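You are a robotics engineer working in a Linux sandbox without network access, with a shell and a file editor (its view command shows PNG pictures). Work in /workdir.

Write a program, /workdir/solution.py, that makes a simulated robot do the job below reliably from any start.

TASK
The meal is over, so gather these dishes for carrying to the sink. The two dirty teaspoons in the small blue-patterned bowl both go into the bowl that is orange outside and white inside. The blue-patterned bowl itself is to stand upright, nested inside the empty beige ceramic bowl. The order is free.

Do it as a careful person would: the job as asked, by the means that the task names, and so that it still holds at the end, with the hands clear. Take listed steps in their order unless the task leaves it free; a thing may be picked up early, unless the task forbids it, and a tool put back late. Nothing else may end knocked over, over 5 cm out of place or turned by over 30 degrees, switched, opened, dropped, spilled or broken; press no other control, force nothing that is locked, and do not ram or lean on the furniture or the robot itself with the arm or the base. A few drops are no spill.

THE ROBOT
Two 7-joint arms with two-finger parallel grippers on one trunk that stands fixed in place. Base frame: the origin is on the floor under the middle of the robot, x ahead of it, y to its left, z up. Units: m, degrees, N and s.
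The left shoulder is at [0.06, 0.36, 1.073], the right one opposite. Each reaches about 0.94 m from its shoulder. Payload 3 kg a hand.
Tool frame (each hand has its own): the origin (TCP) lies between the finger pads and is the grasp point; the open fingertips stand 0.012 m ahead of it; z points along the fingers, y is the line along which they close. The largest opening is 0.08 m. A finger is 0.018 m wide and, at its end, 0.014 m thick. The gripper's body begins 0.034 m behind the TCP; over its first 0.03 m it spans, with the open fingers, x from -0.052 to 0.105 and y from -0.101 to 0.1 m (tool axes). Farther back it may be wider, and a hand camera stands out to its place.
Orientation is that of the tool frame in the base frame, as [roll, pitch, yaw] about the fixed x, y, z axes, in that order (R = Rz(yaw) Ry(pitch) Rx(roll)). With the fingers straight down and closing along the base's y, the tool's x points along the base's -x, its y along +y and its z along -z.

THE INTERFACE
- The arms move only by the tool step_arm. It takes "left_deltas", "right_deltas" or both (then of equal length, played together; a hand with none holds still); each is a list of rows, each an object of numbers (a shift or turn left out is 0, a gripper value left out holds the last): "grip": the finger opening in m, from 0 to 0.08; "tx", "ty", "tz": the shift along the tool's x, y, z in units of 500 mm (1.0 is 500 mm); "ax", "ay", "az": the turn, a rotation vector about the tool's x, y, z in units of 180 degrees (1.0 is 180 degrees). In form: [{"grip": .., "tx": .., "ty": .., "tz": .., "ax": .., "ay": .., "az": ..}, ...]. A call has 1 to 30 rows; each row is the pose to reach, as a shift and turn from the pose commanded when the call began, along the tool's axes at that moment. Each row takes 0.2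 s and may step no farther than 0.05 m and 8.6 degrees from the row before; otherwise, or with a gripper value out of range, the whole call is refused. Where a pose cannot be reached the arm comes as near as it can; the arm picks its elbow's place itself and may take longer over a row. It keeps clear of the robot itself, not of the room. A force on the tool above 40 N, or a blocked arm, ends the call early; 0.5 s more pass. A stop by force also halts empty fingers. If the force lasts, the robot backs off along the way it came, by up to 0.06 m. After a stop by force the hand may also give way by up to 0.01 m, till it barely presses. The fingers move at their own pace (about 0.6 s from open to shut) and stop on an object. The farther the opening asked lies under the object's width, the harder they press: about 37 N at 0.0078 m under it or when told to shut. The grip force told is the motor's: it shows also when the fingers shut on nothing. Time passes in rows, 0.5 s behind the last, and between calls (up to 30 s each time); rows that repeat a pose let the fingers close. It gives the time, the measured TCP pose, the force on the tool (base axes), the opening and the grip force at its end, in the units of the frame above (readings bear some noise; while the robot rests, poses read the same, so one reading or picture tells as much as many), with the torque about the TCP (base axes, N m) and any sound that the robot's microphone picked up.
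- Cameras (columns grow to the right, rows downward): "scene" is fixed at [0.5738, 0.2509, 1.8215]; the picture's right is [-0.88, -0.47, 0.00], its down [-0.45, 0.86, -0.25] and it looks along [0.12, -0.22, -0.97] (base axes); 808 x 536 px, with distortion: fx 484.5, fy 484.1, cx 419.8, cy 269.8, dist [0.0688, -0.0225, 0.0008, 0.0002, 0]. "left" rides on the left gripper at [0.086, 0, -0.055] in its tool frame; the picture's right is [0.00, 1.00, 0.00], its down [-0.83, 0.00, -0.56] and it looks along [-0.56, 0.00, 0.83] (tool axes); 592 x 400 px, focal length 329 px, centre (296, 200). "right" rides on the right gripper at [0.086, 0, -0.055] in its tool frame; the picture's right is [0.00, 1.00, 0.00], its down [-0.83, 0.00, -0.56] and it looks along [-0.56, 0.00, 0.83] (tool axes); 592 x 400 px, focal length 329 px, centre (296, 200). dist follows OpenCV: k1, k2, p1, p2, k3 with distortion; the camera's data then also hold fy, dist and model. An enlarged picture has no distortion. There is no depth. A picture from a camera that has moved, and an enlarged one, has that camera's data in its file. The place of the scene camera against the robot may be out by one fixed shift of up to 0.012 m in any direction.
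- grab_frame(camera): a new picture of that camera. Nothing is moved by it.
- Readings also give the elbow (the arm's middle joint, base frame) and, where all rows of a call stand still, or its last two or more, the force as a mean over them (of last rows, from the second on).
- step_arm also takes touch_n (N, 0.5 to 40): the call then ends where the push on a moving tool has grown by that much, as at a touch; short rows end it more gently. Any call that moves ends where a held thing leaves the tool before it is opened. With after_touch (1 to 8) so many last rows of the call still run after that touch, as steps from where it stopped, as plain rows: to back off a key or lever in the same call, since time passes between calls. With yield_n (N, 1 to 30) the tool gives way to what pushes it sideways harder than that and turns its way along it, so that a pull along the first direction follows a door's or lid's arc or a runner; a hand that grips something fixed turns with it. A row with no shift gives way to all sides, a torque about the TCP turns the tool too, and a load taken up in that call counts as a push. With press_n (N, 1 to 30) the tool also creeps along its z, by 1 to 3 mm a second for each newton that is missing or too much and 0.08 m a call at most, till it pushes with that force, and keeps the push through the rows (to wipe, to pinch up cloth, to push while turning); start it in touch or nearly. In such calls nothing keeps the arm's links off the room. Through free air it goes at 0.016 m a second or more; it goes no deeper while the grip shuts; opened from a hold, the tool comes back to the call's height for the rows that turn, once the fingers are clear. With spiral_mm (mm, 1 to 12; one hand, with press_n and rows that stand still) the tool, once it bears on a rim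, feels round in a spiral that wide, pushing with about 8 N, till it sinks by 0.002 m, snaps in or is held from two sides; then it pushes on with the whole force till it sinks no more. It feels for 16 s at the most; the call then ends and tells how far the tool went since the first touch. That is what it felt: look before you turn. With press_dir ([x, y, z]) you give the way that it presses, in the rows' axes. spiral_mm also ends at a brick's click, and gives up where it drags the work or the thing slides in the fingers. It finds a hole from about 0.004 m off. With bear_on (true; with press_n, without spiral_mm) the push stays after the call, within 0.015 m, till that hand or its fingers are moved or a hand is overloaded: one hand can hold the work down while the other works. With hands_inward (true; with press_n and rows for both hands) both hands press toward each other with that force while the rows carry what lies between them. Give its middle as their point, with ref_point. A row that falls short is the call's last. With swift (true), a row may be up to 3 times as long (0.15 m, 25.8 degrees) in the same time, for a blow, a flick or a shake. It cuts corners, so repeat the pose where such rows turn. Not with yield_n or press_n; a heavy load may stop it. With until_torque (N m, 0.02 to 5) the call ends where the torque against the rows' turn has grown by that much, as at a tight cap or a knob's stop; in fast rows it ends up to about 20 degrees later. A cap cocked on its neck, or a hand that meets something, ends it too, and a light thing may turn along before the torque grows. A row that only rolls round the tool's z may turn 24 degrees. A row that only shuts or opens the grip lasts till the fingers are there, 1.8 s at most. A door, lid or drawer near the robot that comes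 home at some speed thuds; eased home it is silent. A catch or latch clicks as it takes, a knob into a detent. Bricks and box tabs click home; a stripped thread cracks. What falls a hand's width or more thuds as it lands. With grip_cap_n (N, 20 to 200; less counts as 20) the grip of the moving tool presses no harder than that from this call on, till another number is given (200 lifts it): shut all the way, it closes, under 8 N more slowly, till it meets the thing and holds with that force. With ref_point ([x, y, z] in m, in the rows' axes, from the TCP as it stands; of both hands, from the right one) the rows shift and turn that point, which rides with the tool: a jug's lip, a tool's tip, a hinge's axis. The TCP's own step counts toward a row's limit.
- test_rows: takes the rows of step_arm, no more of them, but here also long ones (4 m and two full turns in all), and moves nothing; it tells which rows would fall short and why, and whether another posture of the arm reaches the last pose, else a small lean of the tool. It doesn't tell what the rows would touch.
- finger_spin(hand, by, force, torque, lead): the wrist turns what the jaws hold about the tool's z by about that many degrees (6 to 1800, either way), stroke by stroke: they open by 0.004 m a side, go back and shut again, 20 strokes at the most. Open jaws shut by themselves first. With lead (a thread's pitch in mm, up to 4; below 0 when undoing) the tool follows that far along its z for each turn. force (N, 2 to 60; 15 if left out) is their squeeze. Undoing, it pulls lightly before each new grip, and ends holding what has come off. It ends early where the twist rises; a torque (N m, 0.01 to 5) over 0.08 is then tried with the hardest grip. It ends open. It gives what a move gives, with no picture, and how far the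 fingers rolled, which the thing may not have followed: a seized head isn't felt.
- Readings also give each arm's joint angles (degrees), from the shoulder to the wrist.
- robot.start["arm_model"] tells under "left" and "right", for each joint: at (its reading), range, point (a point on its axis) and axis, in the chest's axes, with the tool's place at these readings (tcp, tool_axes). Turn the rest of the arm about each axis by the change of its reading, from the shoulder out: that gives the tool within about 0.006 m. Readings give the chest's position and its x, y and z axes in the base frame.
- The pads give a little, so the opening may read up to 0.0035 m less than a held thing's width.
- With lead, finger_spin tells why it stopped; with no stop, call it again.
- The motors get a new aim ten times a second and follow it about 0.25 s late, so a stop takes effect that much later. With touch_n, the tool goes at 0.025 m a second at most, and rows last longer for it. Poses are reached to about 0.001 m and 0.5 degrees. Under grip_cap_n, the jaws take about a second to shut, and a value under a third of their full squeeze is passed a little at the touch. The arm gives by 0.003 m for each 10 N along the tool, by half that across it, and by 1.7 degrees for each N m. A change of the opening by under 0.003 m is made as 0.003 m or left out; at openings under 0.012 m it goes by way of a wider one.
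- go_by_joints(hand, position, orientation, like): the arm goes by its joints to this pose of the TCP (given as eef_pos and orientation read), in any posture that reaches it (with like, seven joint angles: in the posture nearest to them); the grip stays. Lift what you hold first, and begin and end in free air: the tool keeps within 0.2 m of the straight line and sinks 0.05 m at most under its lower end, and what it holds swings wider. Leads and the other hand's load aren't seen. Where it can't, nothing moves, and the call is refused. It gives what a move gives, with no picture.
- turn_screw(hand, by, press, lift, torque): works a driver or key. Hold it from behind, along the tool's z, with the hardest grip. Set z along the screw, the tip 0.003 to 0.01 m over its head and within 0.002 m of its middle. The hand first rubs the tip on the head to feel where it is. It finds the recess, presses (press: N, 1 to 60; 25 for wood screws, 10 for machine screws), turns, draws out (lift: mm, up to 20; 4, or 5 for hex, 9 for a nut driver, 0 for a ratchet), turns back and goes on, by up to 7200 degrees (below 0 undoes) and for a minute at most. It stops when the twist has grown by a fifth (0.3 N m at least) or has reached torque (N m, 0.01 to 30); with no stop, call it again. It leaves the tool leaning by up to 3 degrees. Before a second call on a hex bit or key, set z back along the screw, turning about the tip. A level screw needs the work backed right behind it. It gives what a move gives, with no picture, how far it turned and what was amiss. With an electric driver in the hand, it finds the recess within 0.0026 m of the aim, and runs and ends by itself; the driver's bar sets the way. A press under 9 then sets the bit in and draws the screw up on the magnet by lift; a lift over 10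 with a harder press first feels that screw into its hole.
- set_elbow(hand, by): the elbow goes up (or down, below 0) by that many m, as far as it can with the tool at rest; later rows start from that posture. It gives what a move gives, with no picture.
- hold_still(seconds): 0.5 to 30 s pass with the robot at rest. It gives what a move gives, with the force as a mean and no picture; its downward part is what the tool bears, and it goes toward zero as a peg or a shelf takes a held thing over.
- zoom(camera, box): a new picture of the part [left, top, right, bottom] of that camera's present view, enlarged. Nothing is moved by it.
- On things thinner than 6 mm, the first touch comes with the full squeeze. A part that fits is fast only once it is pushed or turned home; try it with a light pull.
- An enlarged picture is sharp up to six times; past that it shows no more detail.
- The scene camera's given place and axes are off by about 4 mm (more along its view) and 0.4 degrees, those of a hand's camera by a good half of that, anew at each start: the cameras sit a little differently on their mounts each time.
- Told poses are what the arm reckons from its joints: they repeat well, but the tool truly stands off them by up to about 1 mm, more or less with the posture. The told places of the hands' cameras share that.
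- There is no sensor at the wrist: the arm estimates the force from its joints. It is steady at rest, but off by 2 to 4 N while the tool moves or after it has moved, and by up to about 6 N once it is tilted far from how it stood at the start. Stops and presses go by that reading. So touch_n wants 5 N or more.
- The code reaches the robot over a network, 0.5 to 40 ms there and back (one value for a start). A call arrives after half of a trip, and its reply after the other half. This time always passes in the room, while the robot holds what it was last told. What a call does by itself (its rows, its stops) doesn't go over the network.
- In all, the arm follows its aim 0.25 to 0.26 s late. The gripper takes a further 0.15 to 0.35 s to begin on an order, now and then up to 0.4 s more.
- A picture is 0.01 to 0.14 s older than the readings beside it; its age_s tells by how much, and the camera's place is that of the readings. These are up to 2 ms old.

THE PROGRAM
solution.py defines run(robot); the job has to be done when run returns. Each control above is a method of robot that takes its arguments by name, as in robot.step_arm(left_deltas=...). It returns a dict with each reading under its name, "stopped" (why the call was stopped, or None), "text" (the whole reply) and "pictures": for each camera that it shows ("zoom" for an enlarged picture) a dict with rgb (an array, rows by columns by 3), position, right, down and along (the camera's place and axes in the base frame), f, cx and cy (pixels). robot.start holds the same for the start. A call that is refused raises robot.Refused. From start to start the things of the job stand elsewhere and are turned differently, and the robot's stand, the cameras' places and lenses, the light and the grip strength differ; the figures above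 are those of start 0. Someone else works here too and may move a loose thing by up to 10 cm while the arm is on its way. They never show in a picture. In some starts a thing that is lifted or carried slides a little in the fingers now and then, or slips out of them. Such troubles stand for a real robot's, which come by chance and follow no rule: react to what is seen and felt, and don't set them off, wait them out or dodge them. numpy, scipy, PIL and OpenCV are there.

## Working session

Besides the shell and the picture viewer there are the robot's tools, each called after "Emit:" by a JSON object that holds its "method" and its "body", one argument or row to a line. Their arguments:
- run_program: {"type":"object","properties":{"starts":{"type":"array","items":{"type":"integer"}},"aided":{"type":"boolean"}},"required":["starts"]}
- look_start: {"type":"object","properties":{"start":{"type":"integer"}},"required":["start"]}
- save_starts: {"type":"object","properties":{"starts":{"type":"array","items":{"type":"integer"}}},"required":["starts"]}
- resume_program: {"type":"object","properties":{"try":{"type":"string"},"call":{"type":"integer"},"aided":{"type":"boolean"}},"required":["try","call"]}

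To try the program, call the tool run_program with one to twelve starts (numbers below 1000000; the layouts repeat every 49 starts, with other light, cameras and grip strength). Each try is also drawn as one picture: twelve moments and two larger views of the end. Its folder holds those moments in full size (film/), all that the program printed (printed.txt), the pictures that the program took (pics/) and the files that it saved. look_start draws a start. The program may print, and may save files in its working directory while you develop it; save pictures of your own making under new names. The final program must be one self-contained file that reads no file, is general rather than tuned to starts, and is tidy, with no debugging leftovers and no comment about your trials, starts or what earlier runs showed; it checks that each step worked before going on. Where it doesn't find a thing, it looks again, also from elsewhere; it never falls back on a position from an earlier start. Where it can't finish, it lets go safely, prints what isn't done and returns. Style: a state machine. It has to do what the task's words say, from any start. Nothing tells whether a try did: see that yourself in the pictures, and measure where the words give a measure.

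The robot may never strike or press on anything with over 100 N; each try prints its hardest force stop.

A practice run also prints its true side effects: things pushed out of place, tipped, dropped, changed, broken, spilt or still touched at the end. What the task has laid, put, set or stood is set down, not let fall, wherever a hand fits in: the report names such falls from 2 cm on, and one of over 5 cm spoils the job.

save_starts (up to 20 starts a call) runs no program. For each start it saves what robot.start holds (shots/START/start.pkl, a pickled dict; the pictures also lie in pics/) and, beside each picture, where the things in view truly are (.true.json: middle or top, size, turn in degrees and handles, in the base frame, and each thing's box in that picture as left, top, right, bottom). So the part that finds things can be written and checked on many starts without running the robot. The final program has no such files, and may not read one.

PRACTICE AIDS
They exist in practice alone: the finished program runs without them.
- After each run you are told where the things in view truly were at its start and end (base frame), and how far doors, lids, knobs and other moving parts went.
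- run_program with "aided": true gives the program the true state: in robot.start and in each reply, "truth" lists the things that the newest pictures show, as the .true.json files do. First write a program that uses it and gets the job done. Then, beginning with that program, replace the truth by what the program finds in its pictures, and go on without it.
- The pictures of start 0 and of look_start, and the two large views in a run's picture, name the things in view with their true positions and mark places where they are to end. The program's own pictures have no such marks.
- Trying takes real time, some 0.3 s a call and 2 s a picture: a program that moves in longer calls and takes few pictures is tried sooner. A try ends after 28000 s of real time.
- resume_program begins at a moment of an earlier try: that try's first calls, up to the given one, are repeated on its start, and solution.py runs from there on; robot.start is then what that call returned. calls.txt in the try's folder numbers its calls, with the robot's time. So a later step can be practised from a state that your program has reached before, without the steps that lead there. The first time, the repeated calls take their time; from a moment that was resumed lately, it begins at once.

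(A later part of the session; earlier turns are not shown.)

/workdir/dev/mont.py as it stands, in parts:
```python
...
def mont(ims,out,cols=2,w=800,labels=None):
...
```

View /workdir/dev/v.png

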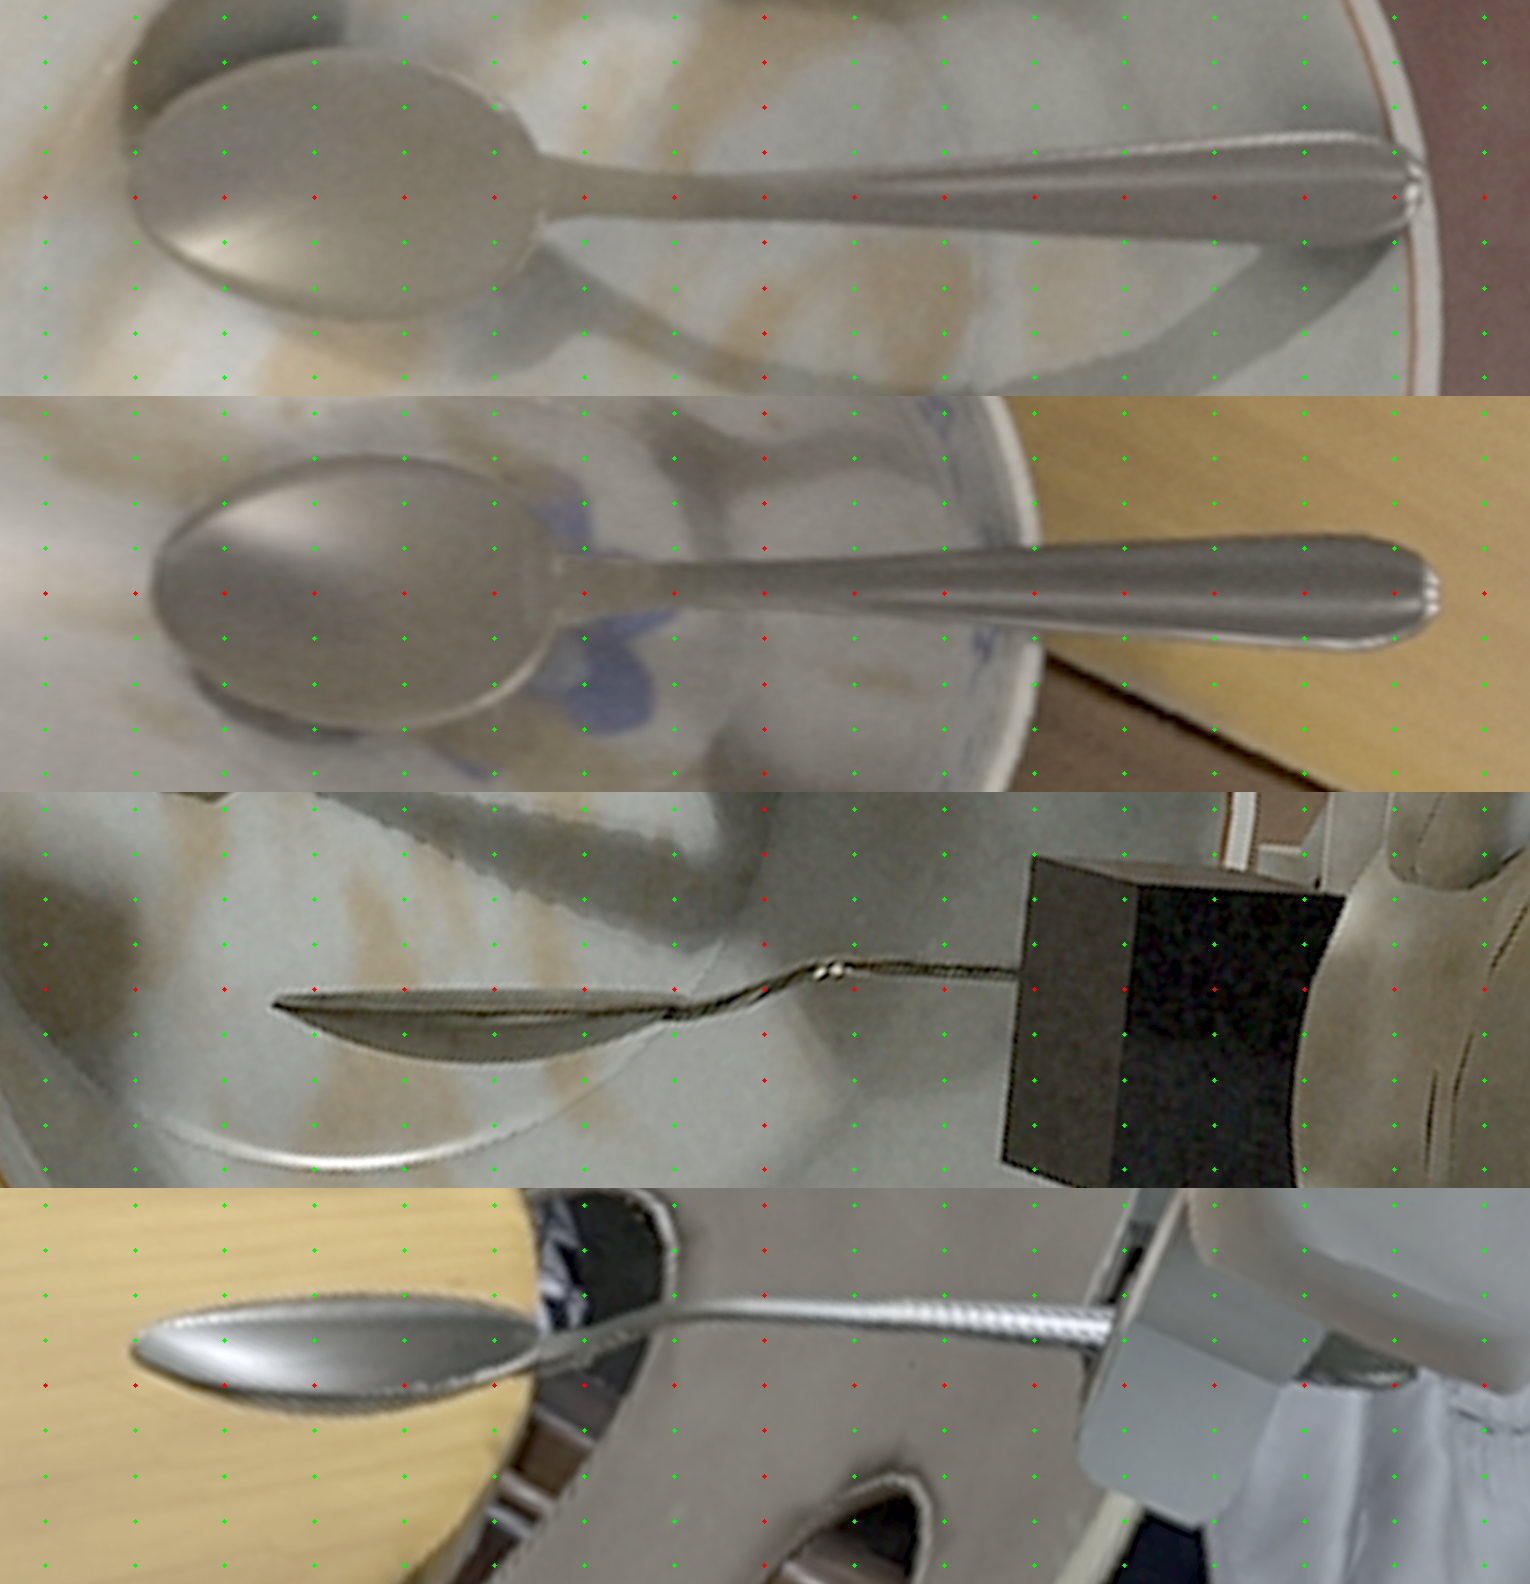

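```bash
cd /workdir; ls; ls dev runs; cat dev/mot.py
```

```text
dev
pics
runs
shots
solution.py
start0
dev:
base.py
e1.py
e2.py
e3.py
e4.py
m0.png
m1.png
m2.png
m3.png
mont.py
mot.py
prof.py
show.py
spm.py
summ.py
v.png

runs:
003_start2
004_start0
005_start0
005_start2
006_start1
006_start10
006_start11
006_start12
006_start13
006_start3
006_start4
006_start5
006_start6
006_start7
006_start8
006_start9
007_start11
007_start14
007_start15
007_start16
007_start17
007_start18
007_start19
007_start20
007_start21
007_start22
007_start5
007_start8
import numpy as np, cv2, pickle, time
from scipy.spatial.transform import Rotation as Rot
UP=np.array([0.,0.,1.]); SIDE={'left':1,'right':-1}
SHOULDER={h:np.array([0.06,0.36*s,1.073]) for h,s in SIDE.items()}
CAM=np.array([0.086,0,-0.055]); AL=np.array([-0.56,0,0.83])
def unit(v):
    v=np.asarray(v,float); return v/np.linalg.norm(v)
def ray(a): return np.array([np.cos(a),np.sin(a),0.])
def azim(v): return np.arctan2(v[1],v[0])
def turn(v): return Rot.from_rotvec(v).as_matrix()
def tool(heading,lean=(0,0,0)):
    x=ray(heading); return turn(np.cross(lean,UP))@np.column_stack([x,np.cross(-UP,x),-UP])
def split(R):
    z=R[:,2]; f=z*[1,1,0]; n=np.linalg.norm(f)
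    lean=f/max(n,1e-9)*np.arctan2(n,-z[2])
    return azim((turn(np.cross(lean,UP)).T@R)[:,0]),lean
def wrist(h,p,heading):
    q=SIDE[h]*np.degrees(heading-np.pi-azim(p-SHOULDER[h])); return (q+225)%360-225
def unwrap(h,p,heading): return np.pi+azim(p-SHOULDER[h])+SIDE[h]*np.radians(wrist(h,p,heading))
def stretch(h,p,R):
    z=R[:,2]; v=p-0.207*z-SHOULDER[h]; a=v@z
    return np.hypot(a,np.linalg.norm(v-a*z)-0.088)
def proj(c,P):
    d=np.atleast_2d(P)-c['position']; z=d@c['along']; x=d@c['right']/z; y=d@c['down']/z
    if 'dist' in c and c['dist'] is not None:
        k1,k2,p1,p2,k3=c['dist']; r2=x*x+y*y; g=1+k1*r2+k2*r2**2+k3*r2**3
        x,y=x*g+2*p1*x*y+p2*(r2+2*x*x), y*g+p1*(r2+2*y*y)+2*p2*x*y
    return np.column_stack([c['cx']+c['f']*x,c['cy']+c.get('fy',c['f'])*y])
class B:
    def __init__(s,robot): s.robot=robot; s.r=robot.start; s.n=0; s.T={}; s.note(robot.start)
    def pose(s,h): return np.array(s.r[h+'_eef_pos']), Rot.from_euler('xyz',s.r[h+'_orientation'],degrees=True).as_matrix()
    def note(s,r):
        T=r.get('truth',[])
        for t in T:
            if t['name'] in ('blue pattern bowl','orange bowl','cream bowl'):
                n=t['name'].split()[0]
                if n in s.T and np.linalg.norm(np.array(t['centre'])-s.T[n])>0.004: print('   MOVED',n,t['centre'],t['tilt'],'t',s.r['t'])
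                s.T[n]=np.array(t['centre'])
        s.sp=[t for t in T if t['name']=='dirty teaspoon']
    def move(s,h,wps,grip=None,step=0.035,astep=7.5,**kw):
        p,R=s.pose(h); a,l=split(R); a=unwrap(h,p,a); rows=[]
        for p1,R1 in wps:
            a1,l1=split(R1); a1=unwrap(h,p1,a1)
            n=int(max(1,np.ceil(np.linalg.norm(p1-p)/step),np.ceil(np.degrees(np.hypot(a1-a,np.linalg.norm(l1-l))*1.05)/astep)))
            for f in np.arange(1,n+1)/n: rows.append((p+(p1-p)*f,tool(a+(a1-a)*f,l+(l1-l)*f)))
            p,a,l=p1,a1,l1
        while rows:
            p0,R0=s.pose(h); out=[]
            for p,R in rows[:22]:
                d=dict(zip(('tx','ty','tz','ax','ay','az'),map(float,np.r_[R0.T@(p-p0)/0.5,Rot.from_matrix(R0.T@R).as_rotvec()/np.pi])))
                if grip is not None: d['grip']=grip
                out.append(d)
            s.r=s.robot.step_arm(**{h+'_deltas':out},**kw); rows=rows[22:]
            if s.r['stopped']: print('   STOP',s.r['stopped'],'|',s.r['text'][:300].replace('\n',' ; ')); break
        p,R=s.pose(h)
        snd=[l for l in s.r['text'].split('\n') if not l.startswith(('t:','left','right','chest'))]
        print(h,p,'err %.4f %.1f'%(np.linalg.norm(p-wps[-1][0]),np.degrees(Rot.from_matrix(R.T@wps[-1][1]).magnitude())),s.r[h+'_joint angles'],'F',s.r[h+'_ft_force'],'w',s.r[h+'_gripper_width'],'t',s.r['t'],snd)
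        return not s.r['stopped']
    def grip(s,h,w,**kw):
        s.r=s.robot.step_arm(**{h+'_deltas':[{'grip':w}]},**kw); print('grip',s.r[h+'_gripper_width'],s.r[h+'_grasp_force'],s.r[h+'_ft_force'],s.r['stopped'],s.r['t']); return s.r
    def look(s,cam,name,P=None,size=None):
        if P is None: r=s.robot.grab_frame(camera=cam); c=r['pictures'][cam]
        else:
            if cam=='scene': c=s.robot.start['pictures']['scene']
            else:
                p,R=s.pose(cam); c=dict(s.robot.start['pictures'][cam],position=p+R@CAM,right=R[:,1],down=R@[-0.829,0,-0.56],along=R@AL)
            H,W=c['rgb'].shape[:2]
            u=proj(c,P)[0]; k=size/2*c['f']/((P-c['position'])@c['along'])
            r=s.robot.zoom(camera=cam,box=[int(max(0,u[0]-k)),int(max(0,u[1]-k)),int(min(W,u[0]+k)),int(min(H,u[1]+k))]); c=r['pictures']['zoom']
        s.note(r); s.n+=1
        pickle.dump(dict(cam=c,truth=r.get('truth'),r={k:v for k,v in s.r.items() if k not in('pictures','truth')}),open(f'{s.n:03d}_{cam}_{name}.pkl','wb'))
        print('   look',s.n,cam,name,[(q['centre'],q['yaw'],q['tilt']) for q in s.sp])
        return r
def view(h,P,dist,tilt=30,swing=0):
    a=azim(P-SHOULDER[h])+np.radians(swing); R=tool(a,ray(a)*np.radians(tilt)); return P-R@AL*dist-R@CAM,R
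def park(h): return np.array([0.36,0.45*SIDE[h],1.08]),tool(np.pi)
```

```bash
cd /workdir; cat dev/e4.py; cat dev/show.py dev/mont.py dev/base.py
```

```text
import sys
def observe(h,target,frm):
    v=target-frm; a=azim(v); down=np.arctan2(np.hypot(*v[:2]),-v[2])
    R=tool(a+np.pi,ray(a)*max(0,down-np.radians(42))); return frm-R@CAM,R
def run(robot):
    sys.stdout=open('log.txt','w',buffering=1)
    b=B(robot)
    for h in SIDE: b.move(h,[park(h)])
    b.look('scene','all'); b.look('scene','blue',b.T['blue'],0.24)
    h='right'; placed=0
    O=b.T['orange']; T=O*[1,1,0]+UP*0.87
    b.move('left',[observe('left',T,T-ray(np.radians(-62))*0.47+UP*0.24)])
    for it in range(4):
        P=b.T['blue']*[1,1,0]+[0,0,0.8]
        O=b.T['orange']
        if placed>=2: break
        b.move(h,[view(h,P,0.26,26)],grip=0.08); b.look(h,'topA',P,0.24)
        p,R=b.pose(h)
        b.move(h,[(p-R[:,0]*0.07+R[:,1]*0.07,R)]); b.look(h,'topB',P,0.24)
        sp=sorted([t for t in b.sp if np.linalg.norm((t['centre']-O)[:2])>0.07],key=lambda t:t['tilt'])
        if not sp: break
        t=sp[0]
        y,e=np.radians(t['yaw']),np.radians(t['tilt'])
        ax=ray(y)*np.cos(e)+UP*np.sin(e)
        G=np.array(t['handles'][0])+ax*0.017
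        if G[2]<0.775:
            G[2]=0.7635; e=0.05; b.look('scene','lost'); Q=np.array(t['centre']); b.look('scene','lost',Q,0.3); b.move(h,[view(h,Q,0.26,20)]); b.look(h,'lost')
        d=ray(azim(G-SHOULDER[h])); n=np.cross(UP,ray(y)); n*=np.sign(n@d)
        hd=y if abs(wrist(h,G,y)+45)<150 else y+np.pi
        for tilt in (0,8,16,22,28,34):
            R=tool(hd,n*np.radians(tilt))
            if stretch(h,G,R)<0.712: break
        print('tilt',tilt,stretch(h,G,R))
        b.move(h,[(G-R[:,2]*0.08,R)],grip=0.04); b.look(h,'pre')
        if not any(np.linalg.norm(np.array(q['centre'])-t['centre'])<0.004 for q in b.sp): print('changed'); continue
        b.move(h,[(G,R)],step=0.015)
        b.grip(h,0.0)
        def hang():
            p,R=b.pose(h); c=min((np.array(q['centre']) for q in b.sp),key=lambda c:np.linalg.norm(c-p)); v=R.T@(c-p)
            print('   HANG',np.round(v,4),'%.1f deg %.4f'%(np.degrees(np.arctan2(v[2],-v[0])),np.hypot(v[0],v[2]))); return v
        b.look(h,'shut'); hang()
        ok=b.move(h,[(G+[0,0,0.11],R)],step=0.015); b.look(h,'lift'); hang()
        el=np.radians(36); off=(0.016,-0.016)[placed%2]
        a=np.radians(-150)
        R2=tool(a+hd-y)
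        def target(O,L=0.117): return O*[1,1,0]+ray(a)*(-0.04+L*np.cos(el))+ray(a+np.pi/2)*off+UP*(0.760+L*np.sin(el))
        D=target(O)
        if ok:
            ok=b.move(h,[(np.r_[G[:2]*0.8+D[:2]*0.2,0.96],R),(np.r_[D[:2],0.96],R2)],step=0.025); b.look(h,'over'); p,_=b.pose(h); b.look('left','held',p-UP*0.05-ray(a)*0.03,0.26); v=hang()
        if ok:
            e1=np.arctan2(v[2],abs(v[0])); L=np.hypot(v[0],v[2])+0.071
            R2=turn(np.cross(ray(a),UP)*(el-e1))@R2
            D=target(b.T['orange'],L); ok=b.move(h,[(np.r_[D[:2],0.96],R2),(D+UP*0.07,R2)],step=0.02); b.look(h,'half'); p,_=b.pose(h); b.look('left','half',p-UP*0.05-ray(a)*0.03,0.26); hang()
        if ok:
            ok=b.move(h,[(D,R2)],step=0.012); b.look('left','down',b.T['orange']+UP*0.03,0.26); hang()
            b.grip(h,0.022); placed+=1
        p,R=b.pose(h)
        b.move(h,[(p+[0,0,0.08],R)],step=0.02)
        O=b.T['orange']
        b.move(h,[view(h,O,0.27,20)],grip=0.08); b.look(h,'orange',O,0.22)
    b.move('left',[park('left')])
    b.move(h,[park(h)])
    b.look('scene','all')
    h='left'
    C=b.T['cream']; T=C*[1,1,0]+UP*0.85
    b.move('right',[observe('right',T,T-ray(np.radians(62))*0.42+UP*0.33)])
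    for it in range(3):
        C=b.T['cream']; P=b.T['blue']
        if np.linalg.norm((P-C)[:2])<0.02: break
        b.move(h,[view(h,P,0.27,25)],grip=0.08); b.look(h,'blue',P,0.2)
        P=b.T['blue']
        a=azim(P-SHOULDER[h])
        if np.linalg.norm((P-C)[:2])<0.27: a=-0.15
        d=ray(a); G=P*[1,1,0]-d*0.056+UP*0.793
        for tilt in (13,16,19,22,25,28):
            R=tool(a+np.pi/2,d*np.radians(tilt))
            if stretch(h,G,R)<0.713: break
        print('tilt',tilt,stretch(h,G,R))
        b.move(h,[(G-R[:,2]*0.07,R)],grip=0.035); b.look(h,'pre')
        if np.linalg.norm(P-b.T['blue'])>0.005: continue
        def hang():
            p,R=b.pose(h); v=R.T@(b.T['blue']-p); print('   BHANG',np.round(v,4)); return b.T['blue']-p
        b.move(h,[(G,R)],step=0.015); b.grip(h,0); b.look(h,'at'); hang()
        R=tool(a+np.pi/2,d*np.radians(16))
        ok=b.move(h,[(G+UP*0.07,R if tilt<=16 else b.pose(h)[1])],step=0.012); b.look(h,'lift'); hang()
        D=b.T['cream']*[1,1,0]-d*0.05+UP*0.808
        if ok: ok=b.move(h,[(np.r_[D[:2],G[2]+0.07],R)],step=0.02); b.look(h,'over'); b.look('right','held',b.T['blue'],0.26); v=hang()
        if ok:
            D=b.T['cream']*[1,1,0]+d*0.006+UP*0.779-v
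            ok=b.move(h,[(np.r_[D[:2],G[2]+0.07],R),(D+UP*0.02,R)],step=0.012); b.look('right','half',b.T['blue'],0.26); hang()
            b.move(h,[(D,R)],step=0.004,touch_n=6); b.look(h,'down')
            p,R=b.pose(h); b.move(h,[(p+d*0.002,R)]*2,grip=0.013); b.look(h,'open')
        p,R=b.pose(h); b.move(h,[(p-R[:,2]*0.07,R)],step=0.012); b.look('right','up',b.T['blue'],0.26)
    C=b.T['cream']; b.move(h,[view(h,C,0.27,15)],grip=0.08); b.look(h,'cream',C,0.22)
    b.move('right',[park('right')]); b.move(h,[park(h)],grip=0.08)
    b.look('scene','all'); b.look('scene','cream',b.T['cream'],0.22); b.look('scene','orange',b.T['orange'],0.22)
import sys,glob,pickle,cv2
sys.path.insert(0,'dev')
from mont import mont
d=sys.argv[1]; sel=sys.argv[4:]
fs=[f for f in sorted(glob.glob(d+'/*.pkl')) if not sel or any((s.isdigit() and int(f.split('/')[-1][:3])==int(s)) or (not s.isdigit() and s in f) for s in sel)]
mont([pickle.load(open(f,'rb'))['cam']['rgb'][:,:,::-1].copy() for f in fs],'dev/v.png',int(sys.argv[2]),int(sys.argv[3]),[f.split('/')[-1][:-4] for f in fs])
import sys,cv2,numpy as np
def mont(ims,out,cols=2,w=800,labels=None):
    o=[]
    for i,im in enumerate(ims):
        im=cv2.resize(im,(w,int(im.shape[0]*w/im.shape[1])),interpolation=cv2.INTER_AREA if im.shape[1]>w else cv2.INTER_CUBIC)
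        if labels: cv2.putText(im,labels[i],(4,16),0,0.5,(0,255,0),1)
        o.append(im)
    rows=[]
    for k in range(0,len(o),cols):
        b=o[k:k+cols]; h=max(i.shape[0] for i in b)
        b=[np.pad(i,((0,h-i.shape[0]),(0,0),(0,0))) for i in b]
        while len(b)<cols:b.append(b[0]*0)
        rows.append(np.hstack(b))
    cv2.imwrite(out,np.vstack(rows))
if __name__=='__main__':
    fs=sys.argv[4:]
    mont([cv2.imread(f) for f in fs],sys.argv[1],int(sys.argv[2]),int(sys.argv[3]),[f.split('/')[-3][-12:]+'/'+f.split('/')[-1] if f.count('/')>1 else f for f in fs])
import numpy as np, cv2, pickle, time
from scipy.spatial.transform import Rotation as Rot
def unit(v):
    v=np.asarray(v,float); return v/np.linalg.norm(v)
def pose(r,h):
    return np.array(r[h+'_eef_pos']), Rot.from_euler('xyz',r[h+'_orientation'],degrees=True).as_matrix()
def frame(z,x):
    z=unit(z); x=np.asarray(x,float); x=unit(x-z*(x@z)); return np.column_stack([x,np.cross(z,x),z])
def rows_to(p0,R0,wps,step=0.03,astep=7.0,grip=None):
    rows=[];pa,Ra=p0,R0
    for p,R in wps:
        rv=Rot.from_matrix(Ra.T@R).as_rotvec()
        n=int(max(1,np.ceil(np.linalg.norm(p-pa)/step),np.ceil(np.degrees(np.linalg.norm(rv))/astep)))
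        for i in range(1,n+1):
            rows.append((pa+(p-pa)*i/n,Ra@Rot.from_rotvec(rv*i/n).as_matrix()))
        pa,Ra=p,R
    return rows
def enc(p0,R0,rows,grip=None):
    out=[]
    for p,R in rows:
        t=R0.T@(p-p0)/0.5; a=Rot.from_matrix(R0.T@R).as_rotvec()/np.pi
        d=dict(tx=t[0],ty=t[1],tz=t[2],ax=a[0],ay=a[1],az=a[2]); d={k:float(v) for k,v in d.items()}
        if grip is not None:d['grip']=grip
        out.append(d)
    return out
class B:
    def __init__(s,robot): s.robot=robot; s.r=robot.start; s.n=0
    def move(s,h,wps,grip=None,step=0.03,astep=7.,**kw):
        p0,R0=pose(s.r,h)
        rows=rows_to(p0,R0,wps,step,astep)
        while rows:
            p0,R0=pose(s.r,h)
            k=20
            s.r=s.robot.step_arm(**{h+'_deltas':enc(p0,R0,rows[:k],grip)},**kw); rows=rows[k:]
            if s.r['stopped']: print('STOP',s.r['stopped']); break
        p,R=pose(s.r,h)
        print(h,'err',np.round(p-wps[-1][0],4),round(np.degrees(Rot.from_matrix(R.T@wps[-1][1]).magnitude()),2),s.r[h+'_joint angles'],'F',s.r[h+'_ft_force'],'w',s.r[h+'_gripper_width'],'t',s.r['t'],list(s.r.get('pictures',{})))
        return s.r
    def grip(s,h,w,**kw):
        s.r=s.robot.step_arm(**{h+'_deltas':[{'grip':w}]},**kw); print('grip',s.r[h+'_gripper_width'],s.r[h+'_grasp_force'],s.r[h+'_ft_force'],s.r['stopped'],s.r['t']); return s.r
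    def save(s,r,name):
        pickle.dump(dict(r),open(f'{name}.pkl','wb'))
def proj(c,P):
    d=np.atleast_2d(P)-c['position']; z=d@c['along']; x=d@c['right']/z; y=d@c['down']/z
    if 'dist' in c and c['dist'] is not None:
        k1,k2,p1,p2,k3=c['dist']; r2=x*x+y*y; g=1+k1*r2+k2*r2**2+k3*r2**3
        x,y=x*g+2*p1*x*y+p2*(r2+2*x*x), y*g+p1*(r2+2*y*y)+2*p2*x*y
    return np.column_stack([c['cx']+c['f']*x,c['cy']+c.get('fy',c['f'])*y])
def tr(r,name): return [t for t in r['truth'] if t['name']==name]
```

```bash
cd /workdir; python3 -c "
import pickle,glob,numpy as np,sys
sys.path.insert(0,'dev')
from mont import mont
ims=[];l=[]
for i in range(12):
    s=pickle.load(open(f'shots/{i}/start.pkl','rb')); ims.append(s['pictures']['scene']['rgb'][:,:,::-1].copy()); l.append(str(i))
mont(ims,'dev/v.png',3,640,l)
print({k:v for k,v in s.items() if k not in('pictures','text')})
print({k:(v if k!='rgb' else v.shape) for k,v in s['pictures']['scene'].items()})
print({k:(v if k!='rgb' else v.shape) for k,v in s['pictures']['left'].items()})
"; ls runs/007_start14
```

```text
{'stopped': None, 't': 0.0, 'left_eef_pos': [0.4064, 0.0552, 1.0978], 'left_orientation': [179.9, 0.0, 179.9], 'left_ft_force': [0.0, 0.0, 0.0], 'left_moment': [0.0, 0.0, 0.0], 'left_gripper_width': 0.08, 'left_grasp_force': 0.0, 'left_joint angles': [32.0, -16.1, 8.7, 132.1, 2.6, 64.0, 39.1], 'left_elbow': [0.045, 0.3538, 1.3991], 'right_eef_pos': [0.5798, -0.3236, 1.1303], 'right_orientation': [-180.0, 0.0, 179.9], 'right_ft_force': [0.0, 0.0, 0.0], 'right_moment': [0.0, 0.0, 0.0], 'right_gripper_width': 0.08, 'right_grasp_force': 0.1, 'right_joint angles': [1.9, -6.7, 2.0, 117.5, 0.2, 69.2, 3.9], 'right_elbow': [0.1048, -0.3561, 1.3961], 'chest position': [0.0, 0.0, 1.073], 'chest axes': [[1.0, -0.0002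, 0.0], [0.0002, 1.0, 0.0], [0.0, 0.0, 1.0]], 'arm_model': {'left': {'at': [32.0, -16.15, 8.68, 132.05, 2.65, 64.01, 39.13], 'range': [[-164.0, 164.0], [-99.0, 99.0], [-164.0, 164.0], [6.0, 174.0], [-164.0, 164.0], [-33.0, 179.0], [-209.0, 119.0]], 'point': [[0.06, 0.36, 0.0], [0.06, 0.36, 0.0], [-0.0145, 0.4066, 0.3035], [0.0453, 0.3545, 0.3262], [0.3384, 0.1108, 0.2316], [0.3384, 0.1108, 0.2316], [0.4066, 0.0553, 0.1245]], 'axis': [[0.0, 0.0, -1.0], [0.5299, 0.848, 0.0], [0.2359, -0.1474, -0.9605], [0.6468, 0.7615, 0.042], [-0.6965, 0.5674, 0.4393], [0.6317, 0.7752, 0.0005], [0.0006, -0.0011, 1.0]], 'slides': [False, False, False, False, False, False, False], 'tcp': [0.4065, 0.0554, 0.0245], 'tool_axes': [[-1.0, 0.0008, 0.0006], [0.0008, 1.0, 0.0011], [-0.0006, 0.0011, -1.0]]}, 'right': {'at': [1.92, -6.71, 2.01, 117.52, 0.25, 69.22, 3.9], 'range': [[-164.0, 164.0], [-99.0, 99.0], [-164.0, 164.0], [6.0, 174.0], [-164.0, 164.0], [-33.0, 179.0], [-209.0, 119.0]], 'point': [[0.06, -0.36, 0.0], [0.06, -0.36, 0.0], [0.0231, -0.3612, 0.3138], [0.1048, -0.3556, 0.3235], [0.4922, -0.3294, 0.2642], [0.4922, -0.3294, 0.2642], [0.58, -0.3235, 0.1572]], 'axis': [[0.0, 0.0, 1.0], [-0.0334, 0.9994, 0.0], [-0.1169, -0.0039, 0.9931], [-0.0682, 0.9977, -0.0041], [0.9327, 0.0623, -0.3552], [-0.0667, 0.9978, 0.0], [-0.0004, -0.0001, -1.0]], 'slides': [False, False, False, False, False, False, False], 'tcp': [0.5799, -0.3235, 0.0572], 'tool_axes': [[-1.0, 0.0014, 0.0004], [0.0014, 1.0, -0.0001], [-0.0004, -0.0001, -1.0]]}}}
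{'position': array([ 0.7572, -0.2776,  1.7687]), 'right': array([0.9168, 0.3993, 0.    ]), 'down': array([ 0.393 , -0.9022, -0.1779]), 'along': array([-0.0711,  0.1631, -0.984 ]), 'f': 482.3, 'cx': 419.8, 'cy': 269.8, 'fy': 481.9, 'dist': array([ 0.0688, -0.0225,  0.0008,  0.0002,  0.    ]), 'model': 'radial', 'age_s': 0.067, 'rgb': (536, 808, 3)}
{'position': array([0.322 , 0.055 , 1.1528]), 'right': array([2.3e-03, 1.0e+00, 9.0e-04]), 'down': array([ 0.8271, -0.0025,  0.5622]), 'along': array([ 5.622e-01, -6.000e-04, -8.271e-01]), 'f': 329.2, 'cx': 296.0, 'cy': 200.0, 'age_s': 0.032, 'rgb': (400, 592, 3)}
001_scene_all.pkl
002_scene_blue.pkl
003_right_topA.pkl
004_right_topB.pkl
005_right_pre.pkl
006_right_shut.pkl
007_right_lift.pkl
008_right_over.pkl
009_left_held.pkl
010_right_half.pkl
011_left_half.pkl
012_left_down.pkl
013_right_orange.pkl
014_right_topA.pkl
015_right_topB.pkl
016_right_pre.pkl
017_right_shut.pkl
018_right_lift.pkl
019_right_over.pkl
020_left_held.pkl
021_right_half.pkl
022_left_half.pkl
023_left_down.pkl
024_right_orange.pkl
025_scene_all.pkl
026_left_blue.pkl
027_left_pre.pkl
028_left_at.pkl
029_left_lift.pkl
030_left_over.pkl
031_right_held.pkl
032_right_half.pkl
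033_left_down.pkl
034_left_open.pkl
035_right_up.pkl
036_left_blue.pkl
037_left_pre.pkl
038_left_at.pkl
039_left_lift.pkl
040_left_over.pkl
041_right_held.pkl
042_right_half.pkl
043_left_down.pkl
044_left_open.pkl
045_right_up.pkl
046_left_cream.pkl
047_scene_all.pkl
048_scene_cream.pkl
049_scene_orange.pkl
calls.txt
film
film.png
log.txt
pics
printed.txt
solution.py
```

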